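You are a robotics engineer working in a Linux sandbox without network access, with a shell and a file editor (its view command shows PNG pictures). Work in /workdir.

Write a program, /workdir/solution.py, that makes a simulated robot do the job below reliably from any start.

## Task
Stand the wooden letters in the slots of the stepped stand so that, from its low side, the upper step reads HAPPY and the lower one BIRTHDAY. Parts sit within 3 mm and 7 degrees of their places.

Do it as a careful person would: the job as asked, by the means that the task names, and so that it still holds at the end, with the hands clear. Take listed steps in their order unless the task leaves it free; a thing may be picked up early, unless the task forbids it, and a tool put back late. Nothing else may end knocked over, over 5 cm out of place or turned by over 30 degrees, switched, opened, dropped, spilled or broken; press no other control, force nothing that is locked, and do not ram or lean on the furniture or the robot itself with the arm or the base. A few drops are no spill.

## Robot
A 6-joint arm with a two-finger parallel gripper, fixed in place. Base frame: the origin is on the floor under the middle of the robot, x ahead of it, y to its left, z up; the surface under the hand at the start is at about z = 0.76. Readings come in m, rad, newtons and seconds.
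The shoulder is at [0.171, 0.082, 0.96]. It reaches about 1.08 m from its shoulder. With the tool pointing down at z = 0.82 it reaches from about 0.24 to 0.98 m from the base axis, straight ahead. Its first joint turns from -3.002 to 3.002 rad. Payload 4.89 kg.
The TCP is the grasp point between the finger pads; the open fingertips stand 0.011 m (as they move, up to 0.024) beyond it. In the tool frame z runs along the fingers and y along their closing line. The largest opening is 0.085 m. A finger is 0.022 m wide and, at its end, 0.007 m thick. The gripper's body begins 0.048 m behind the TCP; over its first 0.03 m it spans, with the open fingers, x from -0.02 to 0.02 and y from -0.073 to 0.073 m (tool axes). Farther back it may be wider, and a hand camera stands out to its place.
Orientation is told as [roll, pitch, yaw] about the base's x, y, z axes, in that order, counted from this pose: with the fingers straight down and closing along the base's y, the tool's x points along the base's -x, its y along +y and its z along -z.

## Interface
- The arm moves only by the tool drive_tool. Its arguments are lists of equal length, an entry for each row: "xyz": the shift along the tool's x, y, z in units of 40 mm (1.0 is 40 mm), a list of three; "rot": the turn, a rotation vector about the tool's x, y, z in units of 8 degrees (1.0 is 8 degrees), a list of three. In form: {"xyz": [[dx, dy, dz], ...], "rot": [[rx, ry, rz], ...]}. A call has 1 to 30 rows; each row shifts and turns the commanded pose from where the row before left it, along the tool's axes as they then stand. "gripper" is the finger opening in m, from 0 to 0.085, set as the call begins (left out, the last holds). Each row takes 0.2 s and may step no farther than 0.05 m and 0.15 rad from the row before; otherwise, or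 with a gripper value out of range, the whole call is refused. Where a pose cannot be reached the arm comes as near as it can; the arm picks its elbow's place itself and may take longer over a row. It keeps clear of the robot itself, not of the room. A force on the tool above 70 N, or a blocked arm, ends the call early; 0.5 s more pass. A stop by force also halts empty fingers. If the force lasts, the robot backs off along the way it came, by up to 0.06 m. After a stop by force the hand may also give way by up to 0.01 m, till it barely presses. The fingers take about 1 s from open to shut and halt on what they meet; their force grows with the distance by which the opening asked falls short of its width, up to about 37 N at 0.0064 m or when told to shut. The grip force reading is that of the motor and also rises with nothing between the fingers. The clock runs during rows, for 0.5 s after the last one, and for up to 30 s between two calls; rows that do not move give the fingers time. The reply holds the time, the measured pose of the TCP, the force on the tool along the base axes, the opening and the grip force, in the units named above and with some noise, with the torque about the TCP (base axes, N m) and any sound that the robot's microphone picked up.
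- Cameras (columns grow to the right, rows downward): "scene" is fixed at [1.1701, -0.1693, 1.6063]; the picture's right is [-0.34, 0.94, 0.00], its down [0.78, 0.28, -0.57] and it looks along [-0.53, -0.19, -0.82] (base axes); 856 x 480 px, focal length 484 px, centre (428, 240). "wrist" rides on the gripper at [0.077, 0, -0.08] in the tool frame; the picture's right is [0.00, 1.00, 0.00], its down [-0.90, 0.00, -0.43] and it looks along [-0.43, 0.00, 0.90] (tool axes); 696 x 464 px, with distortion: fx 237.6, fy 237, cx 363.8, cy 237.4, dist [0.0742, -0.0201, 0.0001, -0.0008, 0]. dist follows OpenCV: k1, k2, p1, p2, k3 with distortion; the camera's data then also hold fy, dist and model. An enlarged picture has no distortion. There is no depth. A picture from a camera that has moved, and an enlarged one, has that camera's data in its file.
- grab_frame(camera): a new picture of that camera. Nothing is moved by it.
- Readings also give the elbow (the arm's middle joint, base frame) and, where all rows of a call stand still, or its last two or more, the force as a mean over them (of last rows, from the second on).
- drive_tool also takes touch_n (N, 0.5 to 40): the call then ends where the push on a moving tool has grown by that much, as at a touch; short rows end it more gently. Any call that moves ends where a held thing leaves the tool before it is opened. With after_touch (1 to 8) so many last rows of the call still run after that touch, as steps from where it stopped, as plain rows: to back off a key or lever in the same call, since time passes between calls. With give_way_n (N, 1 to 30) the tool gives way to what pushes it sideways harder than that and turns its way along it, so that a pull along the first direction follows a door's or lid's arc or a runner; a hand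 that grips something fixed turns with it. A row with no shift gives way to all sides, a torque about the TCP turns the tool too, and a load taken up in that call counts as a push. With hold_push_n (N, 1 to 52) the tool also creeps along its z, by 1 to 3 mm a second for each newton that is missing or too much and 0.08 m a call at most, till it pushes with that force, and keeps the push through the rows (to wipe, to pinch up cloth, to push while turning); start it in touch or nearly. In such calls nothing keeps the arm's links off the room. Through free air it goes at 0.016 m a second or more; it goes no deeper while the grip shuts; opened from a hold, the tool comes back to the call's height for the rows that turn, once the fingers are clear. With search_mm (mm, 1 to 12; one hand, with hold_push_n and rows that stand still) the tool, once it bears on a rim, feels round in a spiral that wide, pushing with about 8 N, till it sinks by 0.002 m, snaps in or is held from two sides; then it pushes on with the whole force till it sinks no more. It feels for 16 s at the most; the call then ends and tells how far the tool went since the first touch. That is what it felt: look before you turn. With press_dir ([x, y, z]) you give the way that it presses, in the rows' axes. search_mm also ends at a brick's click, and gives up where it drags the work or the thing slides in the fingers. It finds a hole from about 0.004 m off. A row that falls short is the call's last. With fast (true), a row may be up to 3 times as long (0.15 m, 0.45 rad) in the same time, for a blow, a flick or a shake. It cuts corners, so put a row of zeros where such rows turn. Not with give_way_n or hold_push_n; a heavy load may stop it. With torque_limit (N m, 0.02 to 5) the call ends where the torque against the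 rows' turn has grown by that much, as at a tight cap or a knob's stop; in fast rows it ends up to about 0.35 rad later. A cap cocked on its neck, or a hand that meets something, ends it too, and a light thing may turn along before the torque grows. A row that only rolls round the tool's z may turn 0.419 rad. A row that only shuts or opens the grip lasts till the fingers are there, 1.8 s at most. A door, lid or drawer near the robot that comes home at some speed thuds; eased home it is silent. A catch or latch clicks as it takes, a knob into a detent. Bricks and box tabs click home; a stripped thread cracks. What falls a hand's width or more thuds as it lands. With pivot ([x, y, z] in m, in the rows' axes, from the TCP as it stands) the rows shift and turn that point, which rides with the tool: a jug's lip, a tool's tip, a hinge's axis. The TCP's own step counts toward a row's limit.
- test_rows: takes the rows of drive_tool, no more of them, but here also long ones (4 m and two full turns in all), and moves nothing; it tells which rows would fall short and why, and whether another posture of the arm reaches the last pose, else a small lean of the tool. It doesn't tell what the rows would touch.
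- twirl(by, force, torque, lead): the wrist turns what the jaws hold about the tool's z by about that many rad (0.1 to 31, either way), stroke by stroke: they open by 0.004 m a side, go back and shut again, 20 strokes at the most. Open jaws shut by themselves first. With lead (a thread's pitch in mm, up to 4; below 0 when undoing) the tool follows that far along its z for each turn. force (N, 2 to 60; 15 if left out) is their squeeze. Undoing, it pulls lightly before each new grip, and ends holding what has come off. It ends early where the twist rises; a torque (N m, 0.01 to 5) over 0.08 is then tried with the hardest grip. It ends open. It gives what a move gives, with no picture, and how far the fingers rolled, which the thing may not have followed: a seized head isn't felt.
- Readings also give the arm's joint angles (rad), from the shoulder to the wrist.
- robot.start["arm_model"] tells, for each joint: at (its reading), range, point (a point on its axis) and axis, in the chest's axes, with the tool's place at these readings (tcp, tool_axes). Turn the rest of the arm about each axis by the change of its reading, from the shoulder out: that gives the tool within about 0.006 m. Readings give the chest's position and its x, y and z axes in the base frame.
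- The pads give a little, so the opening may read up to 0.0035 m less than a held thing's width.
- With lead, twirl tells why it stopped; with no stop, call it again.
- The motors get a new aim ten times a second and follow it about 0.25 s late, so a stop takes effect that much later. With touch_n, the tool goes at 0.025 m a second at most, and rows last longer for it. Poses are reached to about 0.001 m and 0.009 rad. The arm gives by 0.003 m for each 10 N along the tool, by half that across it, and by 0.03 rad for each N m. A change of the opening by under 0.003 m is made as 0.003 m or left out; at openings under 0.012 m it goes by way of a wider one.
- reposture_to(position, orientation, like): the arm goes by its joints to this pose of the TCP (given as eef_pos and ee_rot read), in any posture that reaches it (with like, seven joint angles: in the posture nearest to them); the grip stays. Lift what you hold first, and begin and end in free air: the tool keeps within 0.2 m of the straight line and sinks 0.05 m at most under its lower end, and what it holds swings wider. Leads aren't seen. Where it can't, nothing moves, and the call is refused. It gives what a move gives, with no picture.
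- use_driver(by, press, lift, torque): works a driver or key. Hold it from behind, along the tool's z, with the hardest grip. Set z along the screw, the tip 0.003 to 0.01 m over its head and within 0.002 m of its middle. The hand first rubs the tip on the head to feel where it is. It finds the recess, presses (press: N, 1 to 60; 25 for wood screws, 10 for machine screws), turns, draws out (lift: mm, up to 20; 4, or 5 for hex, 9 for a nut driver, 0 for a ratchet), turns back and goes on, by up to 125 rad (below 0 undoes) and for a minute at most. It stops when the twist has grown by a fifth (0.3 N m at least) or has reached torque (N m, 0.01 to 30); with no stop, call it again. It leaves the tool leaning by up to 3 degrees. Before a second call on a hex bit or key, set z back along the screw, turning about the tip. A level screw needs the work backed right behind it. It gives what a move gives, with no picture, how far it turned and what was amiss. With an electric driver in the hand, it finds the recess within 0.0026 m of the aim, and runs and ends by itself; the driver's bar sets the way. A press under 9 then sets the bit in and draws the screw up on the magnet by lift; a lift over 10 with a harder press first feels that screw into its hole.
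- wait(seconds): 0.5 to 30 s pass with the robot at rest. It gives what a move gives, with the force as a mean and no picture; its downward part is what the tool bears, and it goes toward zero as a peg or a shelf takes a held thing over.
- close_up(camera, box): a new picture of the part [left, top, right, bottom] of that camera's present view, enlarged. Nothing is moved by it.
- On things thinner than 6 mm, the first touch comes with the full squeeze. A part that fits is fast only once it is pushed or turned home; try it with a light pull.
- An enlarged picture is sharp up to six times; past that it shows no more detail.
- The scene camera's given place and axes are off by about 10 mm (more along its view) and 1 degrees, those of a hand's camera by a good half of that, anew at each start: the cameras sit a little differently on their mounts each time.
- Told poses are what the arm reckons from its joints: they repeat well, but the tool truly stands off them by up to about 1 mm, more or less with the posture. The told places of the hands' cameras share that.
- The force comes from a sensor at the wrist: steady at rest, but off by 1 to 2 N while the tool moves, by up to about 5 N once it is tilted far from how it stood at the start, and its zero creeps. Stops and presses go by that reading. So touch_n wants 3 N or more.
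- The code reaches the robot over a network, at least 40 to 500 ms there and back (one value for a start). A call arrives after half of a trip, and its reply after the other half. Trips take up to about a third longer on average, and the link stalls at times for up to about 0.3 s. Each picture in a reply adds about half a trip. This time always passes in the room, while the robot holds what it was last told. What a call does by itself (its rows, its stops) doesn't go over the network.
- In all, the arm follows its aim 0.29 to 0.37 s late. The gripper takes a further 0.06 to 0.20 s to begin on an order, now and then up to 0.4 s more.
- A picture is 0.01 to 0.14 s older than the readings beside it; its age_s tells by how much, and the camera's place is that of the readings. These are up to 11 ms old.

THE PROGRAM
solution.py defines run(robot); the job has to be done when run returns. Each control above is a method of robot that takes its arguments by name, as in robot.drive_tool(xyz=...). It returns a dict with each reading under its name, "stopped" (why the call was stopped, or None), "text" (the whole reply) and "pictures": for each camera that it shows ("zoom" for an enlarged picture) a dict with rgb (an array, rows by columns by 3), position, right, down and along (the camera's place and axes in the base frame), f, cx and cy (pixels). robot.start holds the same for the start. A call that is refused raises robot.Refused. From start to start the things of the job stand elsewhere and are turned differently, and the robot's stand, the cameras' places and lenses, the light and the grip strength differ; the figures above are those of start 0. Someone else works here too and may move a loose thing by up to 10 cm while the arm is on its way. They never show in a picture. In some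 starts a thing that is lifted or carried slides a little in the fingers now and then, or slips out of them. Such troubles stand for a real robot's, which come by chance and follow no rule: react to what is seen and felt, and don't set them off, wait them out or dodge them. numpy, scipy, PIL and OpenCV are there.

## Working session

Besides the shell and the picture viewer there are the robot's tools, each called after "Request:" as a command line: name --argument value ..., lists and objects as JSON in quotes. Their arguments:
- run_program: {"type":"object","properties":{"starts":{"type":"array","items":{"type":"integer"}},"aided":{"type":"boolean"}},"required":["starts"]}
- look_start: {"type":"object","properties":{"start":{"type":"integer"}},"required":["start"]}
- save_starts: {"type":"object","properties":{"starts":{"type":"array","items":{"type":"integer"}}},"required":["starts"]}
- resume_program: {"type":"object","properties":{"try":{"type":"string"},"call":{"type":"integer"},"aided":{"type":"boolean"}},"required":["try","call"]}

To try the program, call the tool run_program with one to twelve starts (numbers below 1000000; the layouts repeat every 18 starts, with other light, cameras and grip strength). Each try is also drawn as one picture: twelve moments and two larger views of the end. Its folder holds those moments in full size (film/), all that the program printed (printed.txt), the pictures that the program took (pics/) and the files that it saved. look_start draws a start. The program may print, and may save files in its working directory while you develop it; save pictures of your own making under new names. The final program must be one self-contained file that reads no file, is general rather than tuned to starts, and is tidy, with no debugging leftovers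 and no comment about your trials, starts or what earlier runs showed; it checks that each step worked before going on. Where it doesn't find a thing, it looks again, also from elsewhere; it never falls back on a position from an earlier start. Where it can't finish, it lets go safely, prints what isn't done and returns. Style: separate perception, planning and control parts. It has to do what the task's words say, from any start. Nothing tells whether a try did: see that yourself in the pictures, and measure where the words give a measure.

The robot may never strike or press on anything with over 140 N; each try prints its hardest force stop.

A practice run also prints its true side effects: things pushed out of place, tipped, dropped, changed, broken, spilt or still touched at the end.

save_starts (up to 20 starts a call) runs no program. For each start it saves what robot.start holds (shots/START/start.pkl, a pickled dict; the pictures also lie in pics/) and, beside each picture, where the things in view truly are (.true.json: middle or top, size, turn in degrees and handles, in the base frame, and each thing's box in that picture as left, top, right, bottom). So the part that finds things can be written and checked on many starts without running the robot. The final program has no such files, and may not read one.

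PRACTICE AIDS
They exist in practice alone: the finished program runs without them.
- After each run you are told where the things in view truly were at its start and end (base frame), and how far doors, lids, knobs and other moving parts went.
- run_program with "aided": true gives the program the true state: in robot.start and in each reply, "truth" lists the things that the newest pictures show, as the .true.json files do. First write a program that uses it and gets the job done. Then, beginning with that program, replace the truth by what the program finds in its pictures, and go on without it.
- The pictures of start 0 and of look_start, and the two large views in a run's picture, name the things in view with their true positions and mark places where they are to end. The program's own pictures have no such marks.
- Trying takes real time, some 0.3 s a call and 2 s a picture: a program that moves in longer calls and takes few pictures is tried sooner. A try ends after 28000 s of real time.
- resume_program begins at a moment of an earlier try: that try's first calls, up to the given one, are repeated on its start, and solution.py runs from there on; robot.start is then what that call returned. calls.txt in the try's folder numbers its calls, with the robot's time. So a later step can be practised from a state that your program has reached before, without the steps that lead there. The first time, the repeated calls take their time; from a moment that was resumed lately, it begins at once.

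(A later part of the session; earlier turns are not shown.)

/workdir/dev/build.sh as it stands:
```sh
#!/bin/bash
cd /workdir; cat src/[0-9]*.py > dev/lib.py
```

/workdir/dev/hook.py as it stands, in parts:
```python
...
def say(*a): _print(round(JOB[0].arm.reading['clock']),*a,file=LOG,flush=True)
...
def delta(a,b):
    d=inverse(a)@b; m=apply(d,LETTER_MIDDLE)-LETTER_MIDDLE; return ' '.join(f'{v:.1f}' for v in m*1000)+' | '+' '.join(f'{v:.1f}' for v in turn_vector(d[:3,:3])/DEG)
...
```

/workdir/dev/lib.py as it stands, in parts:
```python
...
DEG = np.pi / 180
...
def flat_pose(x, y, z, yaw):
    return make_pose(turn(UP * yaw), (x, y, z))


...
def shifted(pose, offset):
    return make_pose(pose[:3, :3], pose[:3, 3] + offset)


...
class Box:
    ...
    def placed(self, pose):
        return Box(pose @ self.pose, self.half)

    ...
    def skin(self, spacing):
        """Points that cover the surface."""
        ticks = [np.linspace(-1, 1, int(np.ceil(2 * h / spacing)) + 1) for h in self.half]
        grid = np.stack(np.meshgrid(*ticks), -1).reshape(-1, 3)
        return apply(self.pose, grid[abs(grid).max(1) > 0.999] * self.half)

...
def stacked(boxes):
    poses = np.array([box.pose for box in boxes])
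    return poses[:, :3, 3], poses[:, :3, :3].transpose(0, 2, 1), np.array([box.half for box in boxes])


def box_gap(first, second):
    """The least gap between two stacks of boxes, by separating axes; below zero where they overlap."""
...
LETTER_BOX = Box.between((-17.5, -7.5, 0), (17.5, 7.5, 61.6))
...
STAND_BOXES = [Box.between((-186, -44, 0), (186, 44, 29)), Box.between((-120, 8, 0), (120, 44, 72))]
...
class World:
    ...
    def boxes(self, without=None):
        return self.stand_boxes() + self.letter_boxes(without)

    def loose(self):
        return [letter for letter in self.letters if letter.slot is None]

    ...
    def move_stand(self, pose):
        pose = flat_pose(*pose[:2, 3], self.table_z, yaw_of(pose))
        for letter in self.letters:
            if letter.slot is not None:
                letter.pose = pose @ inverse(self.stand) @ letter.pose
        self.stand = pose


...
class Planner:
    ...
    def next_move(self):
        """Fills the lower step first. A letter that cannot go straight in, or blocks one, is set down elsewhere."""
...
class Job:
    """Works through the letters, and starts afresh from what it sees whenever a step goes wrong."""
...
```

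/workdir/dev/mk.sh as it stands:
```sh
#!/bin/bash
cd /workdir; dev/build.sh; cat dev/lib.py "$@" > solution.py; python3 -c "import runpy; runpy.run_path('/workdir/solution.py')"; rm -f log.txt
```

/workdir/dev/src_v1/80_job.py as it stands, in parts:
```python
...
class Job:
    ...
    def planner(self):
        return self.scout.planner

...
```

```bash
cd /workdir && cat > dev/moved.py <<'EOF'

# ---- development only: puts the belief about letters and the stand wrong, as if someone had moved them
DROP_SHARE=0.3
COUNT=[0]
_move_next=Job.move_next
def move_next(self):
    w=self.scout.world; COUNT[0]+=1
    rng=np.random.default_rng(int(abs(w.stand[1,3])*1e7)+COUNT[0])
    if COUNT[0]==1: COUNT.append(int(rng.choice([1,2,4,6])))
    def wrong(pose,boxes,others,turn_deg):
        for _ in range(300):
            a=rng.uniform(0,6.3); r=rng.uniform(0.03,0.1)
            p=shifted(pose,(r*np.cos(a),r*np.sin(a),0))@flat_pose(0,0,0,rng.uniform(-turn_deg,turn_deg)*DEG)
            B=[b.placed(p) for b in boxes]
            if box_gap(stacked(B),stacked(others))>0.008 and w.clutter.query(np.vstack([b.skin(0.02) for b in B]))[0].min()>0.005: return p
        return pose
    if COUNT[0] in (3,8):
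        m=self.scout.planner.next_move()
        if m and m.letter.upright:
            l=m.letter; p=wrong(l.pose,[LETTER_BOX],w.boxes(l),25); say('MOVED',l.glyph,delta(l.pose,p)); l.pose=p
    if COUNT[0]==COUNT[1]:
        p=wrong(w.stand,STAND_BOXES,[l.box for l in w.loose()],10); say('MOVED stand',delta(w.stand,p)); w.move_stand(p)
    return _move_next(self)
Job.move_next=move_next
EOF
dev/mk.sh dev/hook.py dev/drop.py dev/moved.py
```

```text
(no output)
```

Request:
run_program --starts '[79,84,85,86,93,94]' --aided true

```text
start 79: the program ran to its end; ended at 1414 s after 621 calls; force stops 0; side effects: none; picture: runs/019_start79/film.png
truly, at the start (base frame, m): stepped letter stand middle [0.68, -0.213, 0.796], turned -141.0 degrees; red wooden letter middle [0.518, -0.42, 0.791], turned -99.0 degrees; yellow wooden letter middle [0.655, -0.099, 0.791], turned -121.0 degrees; blue wooden letter middle [0.471, -0.471, 0.791], turned 2.0 degrees; blue wooden letter middle [0.389, -0.391, 0.791], turned -48.0 degrees; green wooden letter middle [1.009, 0.002, 0.791], turned 156.0 degrees; orange wooden letter middle [0.513, -0.211, 0.791], turned 51.0 degrees; teal wooden letter middle [0.736, -0.012, 0.791], turned -48.0 degrees; pink wooden letter middle [0.403, -0.21, 0.791], turned 87.0 degrees; purple wooden letter middle [0.283, -0.401, 0.791], turned -72.0 degrees; red wooden letter middle [0.903, 0.223, 0.791], turned 46.0 degrees; white wooden letter middle [0.578, -0.101, 0.791], turned 113.0 degrees; yellow wooden letter middle [0.911, 0.037, 0.791], turned 124.0 degrees; green wooden letter middle [0.679, 0.006, 0.791], turned 17.0 degrees
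truly, at the end (base frame, m): stepped letter stand middle [0.68, -0.213, 0.796], turned -141.0 degrees; red wooden letter middle [0.766, -0.178, 0.851], turned -141.0 degrees; yellow wooden letter middle [0.731, -0.206, 0.851], turned -141.0 degrees; blue wooden letter middle [0.697, -0.234, 0.851], turned -141.0 degrees; blue wooden letter middle [0.662, -0.261, 0.851], turned -140.0 degrees; green wooden letter middle [0.629, -0.289, 0.851], turned 39.0 degrees; orange wooden letter middle [0.785, -0.097, 0.808], turned -141.0 degrees; teal wooden letter middle [0.75, -0.125, 0.808], turned -141.0 degrees; pink wooden letter middle [0.716, -0.153, 0.808], turned -141.0 degrees; purple wooden letter middle [0.683, -0.18, 0.808], turned 39.0 degrees; red wooden letter middle [0.649, -0.208, 0.808], turned 39.0 degrees; white wooden letter middle [0.614, -0.236, 0.808], turned -141.0 degrees; yellow wooden letter middle [0.58, -0.263, 0.808], turned 39.0 degrees; green wooden letter middle [0.546, -0.291, 0.808], turned 39.0 degrees; side plate middle [0.919, -0.297, 0.789], turned -70.0 degrees; side plate middle [0.92, -0.297, 0.782], turned -43.0 degrees
Setback: the H is not where it should be.
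Setback: the stand is not where it was.
Setback: the D is not where it should be.
Setback: dropped for practice.
Setback: the Y has slipped out of the fingers.
Setback: the P does not go into its slot.
Setback: the H does not go into its slot.
The stand reads HAPPY BIRTHDAY.

start 84: the program ran to its end; ended at 1452 s after 614 calls; force stops 0; side effects: none; picture: runs/019_start84/film.png
truly, at the start (base frame, m): stepped letter stand middle [0.737, -0.242, 0.796], turned -136.0 degrees; red wooden letter middle [0.5, -0.225, 0.791], turned 41.0 degrees; yellow wooden letter middle [0.841, -0.028, 0.791], turned 148.0 degrees; blue wooden letter middle [0.532, -0.289, 0.791], turned 0.0 degrees; blue wooden letter middle [0.62, -0.147, 0.791], turned -76.0 degrees; green wooden letter middle [0.777, -0.066, 0.791], turned -94.0 degrees; orange wooden letter middle [0.481, -0.475, 0.791], turned 115.0 degrees; teal wooden letter middle [0.986, -0.1, 0.791], turned -78.0 degrees; pink wooden letter middle [0.575, -0.235, 0.791], turned 82.0 degrees; purple wooden letter middle [0.457, -0.298, 0.791], turned -61.0 degrees; red wooden letter middle [0.679, -0.076, 0.791], turned -53.0 degrees; white wooden letter middle [0.415, -0.337, 0.791], turned 14.0 degrees; yellow wooden letter middle [1.035, 0.06, 0.791], turned -6.0 degrees; green wooden letter middle [0.726, -0.029, 0.791], turned 58.0 degrees
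truly, at the end (base frame, m): stepped letter stand middle [0.737, -0.242, 0.796], turned -136.0 degrees; red wooden letter middle [0.818, -0.2, 0.851], turned -136.0 degrees; yellow wooden letter middle [0.787, -0.231, 0.851], turned 44.0 degrees; blue wooden letter middle [0.755, -0.262, 0.851], turned -136.0 degrees; blue wooden letter middle [0.724, -0.291, 0.851], turned -136.0 degrees; green wooden letter middle [0.692, -0.322, 0.851], turned -136.0 degrees; orange wooden letter middle [0.832, -0.118, 0.808], turned -137.0 degrees; teal wooden letter middle [0.8, -0.149, 0.808], turned -136.0 degrees; pink wooden letter middle [0.768, -0.179, 0.808], turned -136.0 degrees; purple wooden letter middle [0.736, -0.21, 0.808], turned 44.0 degrees; red wooden letter middle [0.705, -0.241, 0.808], turned -136.0 degrees; white wooden letter middle [0.673, -0.271, 0.808], turned -136.0 degrees; yellow wooden letter middle [0.64, -0.301, 0.808], turned 44.0 degrees; green wooden letter middle [0.609, -0.332, 0.808], turned 44.0 degrees; side plate middle [0.954, -0.332, 0.789], turned -70.0 degrees; side plate middle [0.955, -0.332, 0.782], turned -43.0 degrees
Setback: the stand is not where it was.
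Setback: the stand is not where it was.
Setback: the Y is not where it should be.
Setback: the stand is not where it was.
Setback: dropped for practice.
Setback: the H has slipped out of the fingers.
Setback: dropped for practice.
Setback: the D has slipped out of the fingers.
Setback: the H is not where it should be.
Setback: the arm stopped in row 7: the held thing left the tool.
Setback: the Y has slipped out of the fingers.
The stand reads HAPPY BIRTHDAY.

start 85: the program ran to its end; ended at 1430 s after 600 calls; force stops 0; side effects: none; picture: runs/019_start85/film.png
truly, at the start (base frame, m): stepped letter stand middle [0.809, -0.231, 0.796], turned -132.0 degrees; red wooden letter middle [0.677, -0.216, 0.791], turned 133.0 degrees; yellow wooden letter middle [0.985, -0.056, 0.791], turned 115.0 degrees; blue wooden letter middle [0.539, -0.329, 0.791], turned -151.0 degrees; blue wooden letter middle [0.566, -0.249, 0.791], turned -127.0 degrees; green wooden letter middle [0.816, -0.095, 0.791], turned 29.0 degrees; orange wooden letter middle [0.477, -0.534, 0.791], turned -16.0 degrees; teal wooden letter middle [0.819, 0.012, 0.791], turned 171.0 degrees; pink wooden letter middle [0.63, -0.478, 0.791], turned 158.0 degrees; purple wooden letter middle [0.771, -0.131, 0.791], turned 136.0 degrees; red wooden letter middle [1.062, -0.122, 0.791], turned -176.0 degrees; white wooden letter middle [0.637, -0.408, 0.791], turned 33.0 degrees; yellow wooden letter middle [1.016, 0.08, 0.791], turned -131.0 degrees; green wooden letter middle [0.614, -0.207, 0.791], turned 26.0 degrees; blue washing bowl middle [0.361, -0.686, 0.801], turned -45.0 degrees
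truly, at the end (base frame, m): stepped letter stand middle [0.809, -0.23, 0.796], turned -132.0 degrees; red wooden letter middle [0.887, -0.182, 0.851], turned -133.0 degrees; yellow wooden letter middle [0.857, -0.215, 0.851], turned 48.0 degrees; blue wooden letter middle [0.828, -0.248, 0.851], turned -132.0 degrees; blue wooden letter middle [0.798, -0.281, 0.851], turned -132.0 degrees; green wooden letter middle [0.769, -0.313, 0.851], turned 48.0 degrees; orange wooden letter middle [0.894, -0.1, 0.808], turned -132.0 degrees; teal wooden letter middle [0.865, -0.133, 0.808], turned -132.0 degrees; pink wooden letter middle [0.836, -0.166, 0.808], turned -132.0 degrees; purple wooden letter middle [0.806, -0.198, 0.808], turned 48.0 degrees; red wooden letter middle [0.777, -0.23, 0.808], turned -132.0 degrees; white wooden letter middle [0.739, -0.362, 0.806], turned -44.0 degrees; yellow wooden letter middle [0.717, -0.295, 0.808], turned -132.0 degrees; green wooden letter middle [0.687, -0.328, 0.808], turned 48.0 degrees; side plate middle [0.99, -0.367, 0.789], turned -70.0 degrees; side plate middle [0.99, -0.367, 0.782], turned -43.0 degrees
Setback: dropped for practice.
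Setback: the Y has slipped out of the fingers.
Setback: the Y is not where it should be.
Setback: the arm stopped in row 10: the held thing left the tool.
Setback: the A has slipped out of the fingers.
Setback: the arm stopped in row 26: the held thing left the tool.
Setback: the D has slipped out of the fingers.
Setback: the H is not where it should be.
Setback: dropped for practice.
Setback: the P has slipped out of the fingers.
Setback: dropped for practice.
Setback: the P has slipped out of the fingers.
Setback: dropped for practice.
Setback: the Y has slipped out of the fingers.
Not done: the D on the lower step.

start 86: the program ran to its end; ended at 1472 s after 614 calls; force stops 0; side effects: none; picture: runs/019_start86/film.png
truly, at the start (base frame, m): stepped letter stand middle [0.747, -0.304, 0.796], turned -137.0 degrees; red wooden letter middle [0.464, -0.644, 0.791], turned 104.0 degrees; yellow wooden letter middle [0.922, 0.028, 0.791], turned -139.0 degrees; blue wooden letter middle [0.615, -0.203, 0.791], turned -132.0 degrees; blue wooden letter middle [0.373, -0.415, 0.791], turned -97.0 degrees; green wooden letter middle [1.002, -0.125, 0.791], turned 174.0 degrees; orange wooden letter middle [0.488, -0.366, 0.791], turned -97.0 degrees; teal wooden letter middle [0.953, -0.218, 0.791], turned -50.0 degrees; pink wooden letter middle [0.359, -0.527, 0.791], turned -73.0 degrees; purple wooden letter middle [0.422, -0.501, 0.791], turned 134.0 degrees; red wooden letter middle [0.73, -0.054, 0.791], turned 91.0 degrees; white wooden letter middle [0.542, -0.51, 0.791], turned -164.0 degrees; yellow wooden letter middle [1.063, -0.116, 0.791], turned -42.0 degrees; green wooden letter middle [0.599, -0.258, 0.791],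 turned -46.0 degrees
truly, at the end (base frame, m): stepped letter stand middle [0.747, -0.304, 0.796], turned -137.0 degrees; red wooden letter middle [0.829, -0.263, 0.851], turned 43.0 degrees; yellow wooden letter middle [0.65, -0.361, 0.808], turned -137.0 degrees; blue wooden letter middle [0.732, -0.353, 0.851], turned -137.0 degrees; blue wooden letter middle [0.765, -0.323, 0.851], turned -137.0 degrees; green wooden letter middle [0.618, -0.391, 0.808], turned -137.0 degrees; orange wooden letter middle [0.843, -0.181, 0.808], turned -137.0 degrees; teal wooden letter middle [0.81, -0.211, 0.808], turned -137.0 degrees; pink wooden letter middle [0.779, -0.241, 0.808], turned -137.0 degrees; purple wooden letter middle [0.746, -0.271, 0.808], turned -137.0 degrees; red wooden letter middle [0.715, -0.301, 0.808], turned 43.0 degrees; white wooden letter middle [0.682, -0.331, 0.808], turned -137.0 degrees; yellow wooden letter middle [0.797, -0.292, 0.851], turned -137.0 degrees; green wooden letter middle [0.7, -0.383, 0.851], turned 43.0 degrees; side plate middle [0.919, -0.438, 0.789], turned -70.0 degrees; side plate middle [0.92, -0.438, 0.782], turned -43.0 degrees
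Setback: the stand is not where it was.
Setback: dropped for practice.
Setback: the Y has slipped out of the fingers.
Setback: the H is not where it should be.
Setback: dropped for practice.
Setback: the H has slipped out of the fingers.
Setback: dropped for practice.
Setback: the T has slipped out of the fingers.
Setback: dropped for practice.
Setback: the D has slipped out of the fingers.
Setback: dropped for practice.
Setback: the Y has slipped out of the fingers.
Setback: dropped for practice.
Setback: the P has slipped out of the fingers.
The stand reads HAPPY BIRTHDAY.

start 93: the program ran to its end; ended at 1218 s after 503 calls; force stops 0; side effects: none; picture: runs/019_start93/film.png
truly, at the start (base frame, m): stepped letter stand middle [0.728, -0.318, 0.796], turned -133.0 degrees; red wooden letter middle [0.585, -0.336, 0.791], turned -171.0 degrees; yellow wooden letter middle [0.969, 0.038, 0.791], turned 54.0 degrees; blue wooden letter middle [0.458, -0.489, 0.791], turned 75.0 degrees; blue wooden letter middle [0.634, -0.259, 0.791], turned -92.0 degrees; green wooden letter middle [1.117, -0.062, 0.791], turned -171.0 degrees; orange wooden letter middle [0.495, -0.575, 0.791], turned -56.0 degrees; teal wooden letter middle [0.73, -0.152, 0.791], turned 43.0 degrees; pink wooden letter middle [0.505, -0.281, 0.791], turned 35.0 degrees; purple wooden letter middle [0.544, -0.372, 0.791], turned 85.0 degrees; red wooden letter middle [0.893, 0.027, 0.791], turned 9.0 degrees; white wooden letter middle [0.278, -0.531, 0.791], turned -64.0 degrees; yellow wooden letter middle [1.033, -0.181, 0.791], turned -43.0 degrees; green wooden letter middle [0.623, -0.167, 0.791], turned -125.0 degrees
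truly, at the end (base frame, m): stepped letter stand middle [0.728, -0.317, 0.796], turned -133.0 degrees; red wooden letter middle [0.695, -0.317, 0.808], turned -133.0 degrees; yellow wooden letter middle [0.634, -0.381, 0.808], turned 47.0 degrees; blue wooden letter middle [0.747, -0.335, 0.851], turned -133.0 degrees; blue wooden letter middle [0.716, -0.367, 0.851], turned -133.0 degrees; green wooden letter middle [0.686, -0.399, 0.851], turned 47.0 degrees; orange wooden letter middle [0.815, -0.189, 0.808], turned -133.0 degrees; teal wooden letter middle [0.785, -0.221, 0.808], turned 47.0 degrees; pink wooden letter middle [0.755, -0.253, 0.808], turned -133.0 degrees; purple wooden letter middle [0.725, -0.285, 0.808], turned 47.0 degrees; red wooden letter middle [0.806, -0.271, 0.851], turned 47.0 degrees; white wooden letter middle [0.665, -0.349, 0.808], turned -133.0 degrees; yellow wooden letter middle [0.776, -0.303, 0.851], turned -133.0 degrees; green wooden letter middle [0.604, -0.413, 0.808], turned -133.0 degrees; side plate middle [0.954, -0.403, 0.789], turned -70.0 degrees; side plate middle [0.955, -0.403, 0.782], turned -43.0 degrees
Setback: the stand is not where it was.
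Setback: the A is not where it should be.
Setback: there is no room to take the Y.
Setback: dropped for practice.
Setback: the A has slipped out of the fingers.
Setback: dropped for practice.
Setback: the H has slipped out of the fingers.
Setback: dropped for practice.
Setback: the P has slipped out of the fingers.
Setback: the arm stopped in row 7: the held thing left the tool.
Setback: the Y has slipped out of the fingers.
The stand reads HAPPY BIRTHDAY.

start 94: the program ran to its end; ended at 1358 s after 621 calls; force stops 0; side effects: none; picture: runs/019_start94/film.png
truly, at the start (base frame, m): stepped letter stand middle [0.708, -0.34, 0.796], turned -135.0 degrees; red wooden letter middle [0.628, -0.248, 0.791], turned 97.0 degrees; yellow wooden letter middle [0.96, -0.116, 0.791], turned 138.0 degrees; blue wooden letter middle [0.319, -0.512, 0.791], turned 70.0 degrees; blue wooden letter middle [0.365, -0.591, 0.791], turned -108.0 degrees; green wooden letter middle [0.893, -0.076, 0.791], turned 148.0 degrees; orange wooden letter middle [0.514, -0.409, 0.791], turned 22.0 degrees; teal wooden letter middle [0.647, -0.195, 0.791], turned 74.0 degrees; pink wooden letter middle [0.59, -0.33, 0.791], turned 119.0 degrees; purple wooden letter middle [0.478, -0.449, 0.791], turned -45.0 degrees; red wooden letter middle [0.863, -0.134, 0.791], turned 31.0 degrees; white wooden letter middle [0.543, -0.304, 0.791], turned -148.0 degrees; yellow wooden letter middle [0.777, -0.15, 0.791], turned -17.0 degrees; green wooden letter middle [0.719, -0.219, 0.791], turned -116.0 degrees; blue washing bowl middle [0.29, -0.756, 0.801], turned -45.0 degrees
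truly, at the end (base frame, m): stepped letter stand middle [0.708, -0.34, 0.796], turned -135.0 degrees; red wooden letter middle [0.789, -0.295, 0.851], turned 45.0 degrees; yellow wooden letter middle [0.613, -0.401, 0.808], turned 45.0 degrees; blue wooden letter middle [0.705, -0.379, 0.837], turned 45.0 degrees; blue wooden letter middle [0.459, -0.55, 0.791], turned -90.0 degrees; green wooden letter middle [0.582, -0.431, 0.808], turned 45.0 degrees; orange wooden letter middle [0.8, -0.213, 0.808], turned -135.0 degrees; teal wooden letter middle [0.768, -0.245, 0.808], turned 45.0 degrees; pink wooden letter middle [0.738, -0.275, 0.808], turned -135.0 degrees; purple wooden letter middle [0.707, -0.307, 0.808], turned 45.0 degrees; red wooden letter middle [0.675, -0.339, 0.808], turned 45.0 degrees; white wooden letter middle [0.644, -0.369, 0.808], turned -135.0 degrees; yellow wooden letter middle [0.758, -0.327, 0.851], turned 45.0 degrees; green wooden letter middle [0.664, -0.421, 0.851], turned -135.0 degrees; side plate middle [0.919, -0.438, 0.789], turned -70.0 degrees; side plate middle [0.92, -0.438, 0.782], turned -43.0 degrees
Setback: the stand is not where it was.
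Setback: the H is not where it should be.
Setback: dropped for practice.
Setback: the H has slipped out of the fingers.
Setback: the T is not where it should be.
Setback: dropped for practice.
Setback: the D has slipped out of the fingers.
Setback: dropped for practice.
Setback: the P has slipped out of the fingers.
Setback: dropped for practice.
Setback: the P has slipped out of the fingers.
Setback: dropped for practice.
Setback: the A has slipped out of the fingers.
Not done: the P on the upper step.
Not done: the P on the upper step.
```

```bash
cd /workdir; f() { grep -vE "  (along|stand|lower|sight|WIGGLE) " $1 | cut -c1-${2:-170}; }; echo == 85; f runs/019_start85/log.txt | grep -A22 "D has slipped" | head -30; f runs/019_start85/log.txt | tail -8; echo == 94; f runs/019_start94/log.txt | sed -n '/DROP P/,$p' | head -70
```

```text
== 85
456 >> Setback: the D has slipped out of the fingers.
480    seated []
480    standi [(0.3, 'D', [150, 49, 31], 0, 0)]
480    fallen [(0.39, 'D', [144, 36, 42], 71, 2)]
480 LOOKED 8 P73 T76(0.1 -0.1 -0.0 | -0.3 -0.4 -179.7) P75 H78(0.0 -0.1 -0.1 | -0.0 -0.1 -179.2) R75 H69(-0.1 -0.0 0.1 | -0.0 0.0 -179.4) Y70(0.0 -0.2 0.2 | 0.0 -0.0 -179
480 TRUTH differs [('D', [143.0, 37.0, 47.0], 9000)]
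532    seated []
532    standi [(0.53, 'D', [150, 48, 31], 0, 0)]
532    fallen [(0.44, 'D', [138, 40, 36], 17, -14)]
532 LOOKED 24 P81 T78(-0.3 -0.2 -0.6 | -0.2 -0.3 179.8) P77 R75 A78(-0.2 0.1 -0.2 | -0.0 0.0 179.9) B67 I80(-0.4 -0.1 0.0 | 0.2 0.3 -179.9) H69(-0.1 -0.1 -0.3 | 0.0 -0.1 
532 TRUTH differs [('D', [143.0, 38.0, 47.0], 21)]
532 MOVE H slot 15 tilt 0 cost 1.4 [ 0.675 -0.216  0.79 ] real 692
532 MOVED H 11.8 59.0 0.0 | -0.0 0.0 -14.3
532 MOVE A slot 15 tilt 20 cost 1.5 [1.015 0.079 0.79 ] real 696
596 MOVE H slot 15 tilt 10 cost 1.7 [ 0.624 -0.247  0.79 ] real 746
607 >> Setback: the H is not where it should be.
631    seated []
631    seated []
631    standi []
631    standi [(0.74, 'H', [78, -108, 30], 0, 0)]
631    fallen [(0.74, 'D', [144, 36, 46], 91, 0)]
631 LOOKED 8 P82 T77(0.5 -0.1 -0.5 | -0.2 -0.3 -179.8) P73 A74(-0.3 -0.2 -0.2 | 0.2 -0.2 -180.0) I82(0.5 0.1 -0.4 | -0.2 -0.1 -179.9) H0(0.2 -4.7 0.3 | 0.0 0.0 -179.5) Y7
631 MOVE H slot 15 tilt 30 cost 2.9 [ 1.061 -0.123  0.79 ] real 786
1265 MOVE P park 35 tilt 30 cost 3.4 [ 0.615 -0.223  0.767] real 1401
1302 MOVE P slot 15 tilt 0 cost 1.3 [ 0.634 -0.2    0.79 ] real 1429
1337 MOVE A park 35 tilt 30 cost 5.2 [0.91  0.025 0.767] real 1461
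1373 MOVE A slot 15 tilt 0 cost 1.2 [0.91  0.052 0.79 ] real 1488
1404 NO MOVE [('D', [144, 36, 46], 91, 0)] real 1513
1423 LOOKED 8 T71 H68(0.5 0.2 -0.0 | 0.1 0.8 -179.4) R73 A83(0.4 0.1 0.1 | -0.3 0.3 -178.9) B59 I74 Y76 A72 H68 P70 P72 Y73 missing [] [('D', [144, 36, 46], 91, 0)]
1423 NO MOVE [('D', [144, 36, 46], 91, 0)] real 1531
1430 >> Not done: the D on the lower step.
== 94
714 DROP P 15 21 [125.   7. 113.]
714 >> Setback: dropped for practice.
715 >> Setback: the P has slipped out of the fingers.
740    seated []
740    standi []
740    fallen []
740 LOOKED 8 I74 B81 A79 Y73 Y68(0.1 0.2 0.0 | 0.0 0.0 -179.4) A67(0.1 -0.1 0.3 | -0.0 0.0 180.0) R79 H66 H66 T74(-0.0 -0.0 0.1 | 0.1 -0.2 179.9) D74 missing ['P'] [('H',
740 TRUTH differs [('P', [337.0, 23.0, 8.0], 188)]
780    seated []
780    standi [(0.33, 'P', [317, 9, 30], 0, 0)]
780    fallen [(0.79, 'P', [336, 23, 7], 90, -90)]
780 LOOKED 24 P72 I79 B72 A70 Y70(-0.5 0.2 -0.3 | 0.1 0.2 179.7) Y70(0.2 -0.1 -0.6 | 0.0 0.1 179.6) A69(-0.3 -0.0 -0.1 | 0.0 -0.0 179.8) R68 H63(0.6 0.5 -0.4 | 0.1 -0.1 -
828 LOOKED 8 P68 P79 missing [] [('H', [27, -133, 7], 90, 90), ('P', [337, 23, 7], 90, -90)]
828 MOVE P slot 15 tilt 0 cost 0.7 [ 0.319 -0.511  0.79 ] real 977
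855 LOOKED 8 I74(-0.5 0.6 0.4 | -0.4 -0.3 179.9) B70 A65 Y68 Y80 A70 R72 H66 H70(-0.1 0.6 -0.1 | -0.1 0.0 180.0) T73 D69 missing [] [('H', [27, -133, 7], 90, -90), ('P', 
855 MOVE P slot 15 tilt 0 cost 0.7 [ 0.319 -0.511  0.79 ] real 1008
885 DROP P 26 28 [ -0.  26. 125.]
885 >> Setback: dropped for practice.
886 >> Setback: the P has slipped out of the fingers.
907    seated []
907    standi []
907    fallen [(0.72, 'P', [30, 25, 77], 91, 0)]
907 LOOKED 8 I74 B75 A64(-0.5 0.4 0.2 | 0.4 -0.1 -179.7) Y71 Y71 A72 R74 H65(-0.7 0.2 0.1 | -0.3 1.1 -179.5) H62(0.0 0.4 -0.0 | -0.4 -0.0 -180.0) T71 D72 missing [] [('H'
907 MOVE A slot 15 tilt 10 cost 1.1 [ 0.777 -0.15   0.79 ] real 1072
955 LOOKED 8 I69 B69 A66(0.9 -0.2 0.1 | -0.7 -0.3 179.7) Y70(0.2 0.2 -0.0 | -0.3 0.1 -179.9) Y80(-0.2 -0.1 0.0 | -0.0 0.0 179.7) A73(-0.1 -0.1 -0.2 | 0.0 -0.0 179.9) R68 
955 MOVE A slot 15 tilt 10 cost 1.1 [ 0.777 -0.15   0.79 ] real 1113
979 DROP A 2 17 [-183.  -85.   71.]
979 >> Setback: dropped for practice.
980 >> Setback: the A has slipped out of the fingers.
1006    seated []
1006    standi [(0.7, 'A', [-183, -86, 31], 0, 0)]
1006 LOOKED 8 I73(0.5 -0.5 0.4 | 0.0 0.2 179.9) B72 R72 H78(-0.0 -0.2 0.0 | -0.4 0.0 180.0) T76 missing [] [('H', [27, -132, 7], 90, 90), ('P', [336, 23, 7], 90, -90), ('
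1006 MOVE A slot 15 tilt 10 cost 1.0 [ 0.777 -0.149  0.791] real 1155
1033 LOOKED 8 I74(-0.4 0.7 0.2 | 0.4 0.5 -179.9) B70 A69 Y69(-0.3 -0.1 0.1 | 0.3 -0.0 -179.6) Y78(-0.1 -0.1 0.0 | 0.0 0.0 -179.7) R71 H65(-0.7 0.1 0.1 | -0.3 1.0 -179.4) 
1033 MOVE A slot 15 tilt 10 cost 1.0 [ 0.777 -0.149  0.79 ] real 1184
1065 MOVE Y slot 15 tilt 10 cost 2.5 [ 0.535 -0.4    0.79 ] real 1214
1099 MOVE H park 35 tilt 30 cost 3.3 [ 0.594 -0.265  0.767] real 1252
1130 MOVE H slot 15 tilt 10 cost 1.0 [ 0.586 -0.25   0.79 ] real 1277
1166 MOVE P park 35 tilt 30 cost 3.4 [ 0.486 -0.594  0.767] real 1317
1205 MOVE P park 15 tilt 0 cost 0.4 [ 0.461 -0.55   0.79 ] real 1349
1240 MOVE P park 15 tilt 0 cost 0.4 [ 0.459 -0.55   0.79 ] real 1377
1266 MOVE P park 15 tilt 0 cost 0.4 [ 0.46 -0.55  0.79] real 1400
1297 MOVE P park 15 tilt 0 cost 0.4 [ 0.46 -0.55  0.79] real 1427
1323 NO MOVE [('P', [324, -26, 30], 0, 0), ('P', [30, 25, 77], 91, 0)] real 1450
1349 LOOKED 8 I73 B69 A68(-0.7 0.4 -0.0 | 0.1 -0.2 179.7) Y70 Y73 R69 H63(0.7 0.2 -0.2 | 0.3 -0.2 -179.3) H71(0.2 0.2 0.3 | 0.5 0.2 -180.0) T69(-0.1 0.1 -0.2 | -0.1 -0.4 
1349 NO MOVE [('P', [324, -26, 30], 0, 0), ('P', [30, 25, 77], 91, 0)] real 1475
1358 >> Not done: the P on the upper step.
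1358 >> Not done: the P on the upper step.
```

```bash
cd /workdir && echo == 79; grep -B24 -A12 "P does not go" runs/019_start79/log.txt | cut -c1-150; echo == 84; head -32 runs/019_start84/log.txt | cut -c1-130
```

```text
== 79
918    fallen []
918 LOOKED 24 A66 P55 A73 R66 T73 Y74(-0.4 -0.5 -0.2 | 0.1 -0.0 179.9) B49 I73(-0.6 0.7 0.3 | 0.5 0.2 -179.8) H68(0.0 -0.2 -0.0 | -0.0 -0.0 179.5) P69
918 TRUTH differs [('Y', [36.0, 28.0, 152.0], 166)]
980   stand 0.73 0.3 -0.1 0.0 | -0.0 -0.0 -0.0
980    seated []
980    standi []
980    fallen [(0.33, 'Y', [32, 29, 140], 3, 1)]
980 LOOKED 21 A75(0.5 -0.0 0.1 | 0.1 0.1 179.9) P56 A68(-0.6 -0.5 0.2 | -0.3 0.2 -179.8) R74 T77(-0.4 0.1 -0.2 | -0.0 -0.3 179.6) Y70(0.8 0.1 -0.3 | 0
980 TRUTH differs [('Y', [36.0, 28.0, 152.0], 166)]
980 MOVE P slot 15 tilt 0 cost 1.6 [ 0.471 -0.471  0.791] real 1197
1016   sight P 0.91 -0.4 0.3 -0.1 | -0.0 0.0 0.1
1024   along 12 P 0.73 0.1 0.3 -0.0 | -0.0 0.0 -0.0
1031   along 16 P 0.82 -0.1 -0.2 -1.0 | -0.0 0.0 0.0
1031   stand 0.73 0.1 -0.2 0.0 | 0.0 0.0 -0.1
1037   lower 26.8 0.9 1.1 26.8 | -0.1 -0.1 -0.3
1037   along 16 P 0.79 -0.0 -0.1 -0.8 | 0.0 0.0 0.0
1040   along 16 P 0.84 -0.1 0.1 -0.7 | -0.0 0.0 -0.0
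1040   stand 0.72 0.1 0.3 0.0 | 0.0 0.0 0.1
1047   lower 26.6 -0.3 0.1 26.6 | 0.5 -0.1 -0.4
1047   along 16 P 0.79 -0.0 -0.0 -0.8 | -0.0 -0.0 0.0
1050   along 16 P 0.84 -0.1 0.2 -1.0 | -0.0 0.0 -0.0
1050   stand 0.74 -0.1 0.0 0.0 | 0.0 0.0 0.0
1060   lower 26.9 0.3 -0.0 26.9 | 0.1 0.3 0.1
1060   along 16 P 0.78 0.0 0.0 -0.8 | -0.0 0.0 0.0
1060 >> Setback: the P does not go into its slot.
1066   along 16 P 0.85 -0.2 0.4 -1.4 | -0.0 0.0 -0.0
1077   lower 2.3 -0.2 0.0 2.3 | 0.3 -0.3 0.0
1081   sight P 0.85 -0.9 -0.0 -0.0 | -0.0 0.0 0.4
1110   stand 0.61 0.2 -0.4 0.0 | 0.0 0.0 -0.0
1110    seated [(0.31, 'H', [20, -24, 47], 0, 0)]
1110    seated []
1110    standi []
1110    standi []
1110    fallen [(0.3, 'H', [20, -24, 46], 1, 0)]
1110    fallen [(0.72, 'Y', [13, -13, 86], 80, -79)]
1110 LOOKED 8 A76(-0.2 0.1 0.4 | 0.5 -0.0 179.3) P70 R68 T67 I62 H28(0.8 1.1 14.4 | -2.9 179.8 -0.9) D55 B65 missing ['H'] [('Y', [13, -13, 86], 80, -
1110 TRUTH differs [('H', [22.0, -25.0, 48.0], 249)]
== 84
54 calibrated 12 [ 0.7376 -0.2436  0.7598] -136.23 [0.76 0.78 0.86]
54 LOOKED 28 A78/73 B74/25/38 D76/19/6 H72/69/33/26 I81 P74/73 R75/42/36 T77 Y75/76 missing [] []
54 MOVED stand -36.8 22.1 0.0 | 0.0 0.0 -3.8
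54 MOVE B slot 15 tilt 0 cost 0.6 [ 0.481 -0.477  0.791] real 184
92   sight B 0.81 0.2 0.1 0.0 | 0.0 -0.0 0.0
100   along 12 B 0.73 0.2 0.5 0.0 | -0.0 -0.0 0.0
106   along 16 B 0.8 0.1 0.1 -6.0 | 0.0 0.0 0.0
106   stand 0.15 -1.1 -0.3 0.0 | -0.0 -0.0 0.1
106 >> Setback: the stand is not where it was.
112   along 16 B 0.75 0.1 0.0 -0.0 | 0.0 0.0 0.0
120   lower 1.1 -0.7 0.2 1.1 | -0.1 -0.1 -0.0
124   sight B 0.87 -0.1 0.1 0.0 | 0.0 -0.0 -0.0
144   stand 0.16 -0.1 0.0 0.0 | -0.0 0.0 -0.0
144 LOOKED 8 I79 A82 Y77 Y80 B73 A81 missing [] []
144 MOVE Y slot 15 tilt 10 cost 1.0 [ 0.778 -0.067  0.791] real 272
176   sight Y 0.79 -0.3 0.2 -0.0 | -0.0 -0.0 -0.1
183   along 12 Y 0.76 0.2 0.2 -0.0 | 0.0 0.0 0.0
188   along 16 Y 0.85 -0.0 -0.2 -0.5 | -0.0 -0.0 -0.0
188   stand 0.42 -3.6 -14.7 -0.0 | 0.0 0.0 -1.0
188 >> Setback: the stand is not where it was.
193   along 16 Y 0.8 -0.0 -0.3 -0.5 | -0.0 -0.0 -0.0
200   lower 1.6 -0.6 0.2 1.6 | 0.2 0.0 0.0
204   sight Y 0.86 -0.4 -0.3 -0.0 | -0.0 0.0 -0.1
232   stand 0.21 0.8 0.2 0.0 | 0.0 0.0 -0.1
232 LOOKED 8 T73(0.3 -0.1 0.2 | -0.1 0.0 179.8) Y75 R75 P72 P74 H67(0.1 0.2 -0.1 | -0.0 0.0 -179.0) missing [] []
232 MOVE Y slot 15 tilt 0 cost 0.6 [ 0.726 -0.03   0.79 ] real 384
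232 MOVED Y 25.5 60.8 -0.0 | -0.0 -0.0 -8.3
232 MOVE Y slot 15 tilt 0 cost 0.7 [0.688 0.024 0.79 ] real 401
269   sight Y 0.0 -3.1 9.4 0.0 | 0.0 -0.0 -8.0
269 >> Setback: the Y is not where it should be.
291   stand 0.39 -6.8 -12.1 0.5 | -0.0 0.0 3.7
291    seated []
```

```bash
cd /workdir && cat dev/t10.py dev/t3.py; ls runs/019_*/world*.npy
```

```text
# random resting poses of fallen letters near the stand: does the planner get them home?
from ds import *
rng=np.random.default_rng(int(sys.argv[1])); n=0
for trial in range(int(sys.argv[2])):
    i=rng.integers(18); D=load(i); w0=pickle.load(open(f'/tmp/world{i}.pkl','rb'))
    w=World(w0.stand,clutter=w0.clutter,outline=w0.outline); P=Planner(w,Kinematics(D['start']))
    k=rng.integers(13)
    for s in SLOTS[:8] if k<8 else SLOTS:
        if s is not SLOTS[k]: w.add(Letter(s.glyph,s.seat(w.stand)))
    g=SLOTS[k].glyph; sh=SHAPES[g]
    rests=lying_poses(sh)
    if rng.random()<0.1 and g!='A': rests=[make_pose(turn([np.pi,0,0]),UP*HEIGHT)]
    rest=rests[rng.integers(len(rests))]
    while True:
        xy=(rng.uniform(-0.26,0.26),rng.uniform(-0.11,0.1))
        pose=w.stand@flat_pose(*xy,0,rng.uniform(0,6.3))@rest
        gap=box_gap(stacked([LETTER_BOX.placed(pose)]),stacked(w.boxes()))
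        if 0<gap and w.clutter.query(apply(pose,LETTER_MIDDLE))[0]>0.03: break
    if len(sys.argv)>3:
        c=w.clutter.data; dome=[t for t in D['things'] if 'dome' in t['name']] if 'things' in D else []
        from data import thing
        pl=np.array(thing(D,'side plate')['centre']); w.clutter=cKDTree(c[(c[:,2]<0.805)|(np.linalg.norm(c[:,:2]-pl[:2],axis=1)>0.15)])
    w.add(Letter(g,pose)); log=[]; t=time.time()
    for _ in range(6):
        m=P.next_move()
        if not m: break
        log.append(f"{'slot' if m.slot else 'park' if m.target[2,2]>.9 else 'lay'}{round(m.grasp.span*1000)}")
        m.letter.pose=m.target; m.letter.parkings+=1; w.note_seat(m.letter)
    ok=not w.loose(); n+=ok
    if not ok or len(log)>3: print('ok ' if ok else 'BAD',i,g,'up' if k>=8 else 'low',np.round(np.array(xy)*1000),'gap',round(gap*1000),'zaxis',np.round((inverse(w.stand)@pose)[:3,2],2),'rest',np.round(rest[2,:3],1),log,round(time.time()-t),flush=True)
print(n)
import sys; sys.path.insert(0,'/workdir/dev')
from lib import *
import pickle,time
d=np.load(sys.argv[1],allow_pickle=True).item()
w=World(d['stand'],clutter=cKDTree(d['clutter']),outline=d['outline'])
for g,p in d['letters']: w.add(Letter(g,p))
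import glob
st=pickle.load(open(glob.glob('/workdir/shots/*/start.pkl')[0],'rb'))
P=Planner(w,Kinematics(st))
for _ in range(8):
    t=time.time(); m=P.next_move()
    if not m: break
    print(round(time.time()-t,1),m.letter.glyph,m.slot and 'slot',round(m.cost,1),m.grasp.span,np.round(m.grasp.tool[:3,2],2),np.round(m.target[:3,2:].T,2).tolist())
    m.letter.pose=m.target; m.letter.parkings+=1; w.note_seat(m.letter)
print([l.glyph for l in w.loose()])
for g in SHAPES: print(g,[ (np.round(p[2,:3],2).tolist(),round(apply(p,SHAPES[g].points)[:,2].min()*1000,1)) for p in lying_poses(SHAPES[g])])
runs/019_start85/world1404.npy
runs/019_start85/world1423.npy
runs/019_start94/world1323.npy
runs/019_start94/world1349.npy
```

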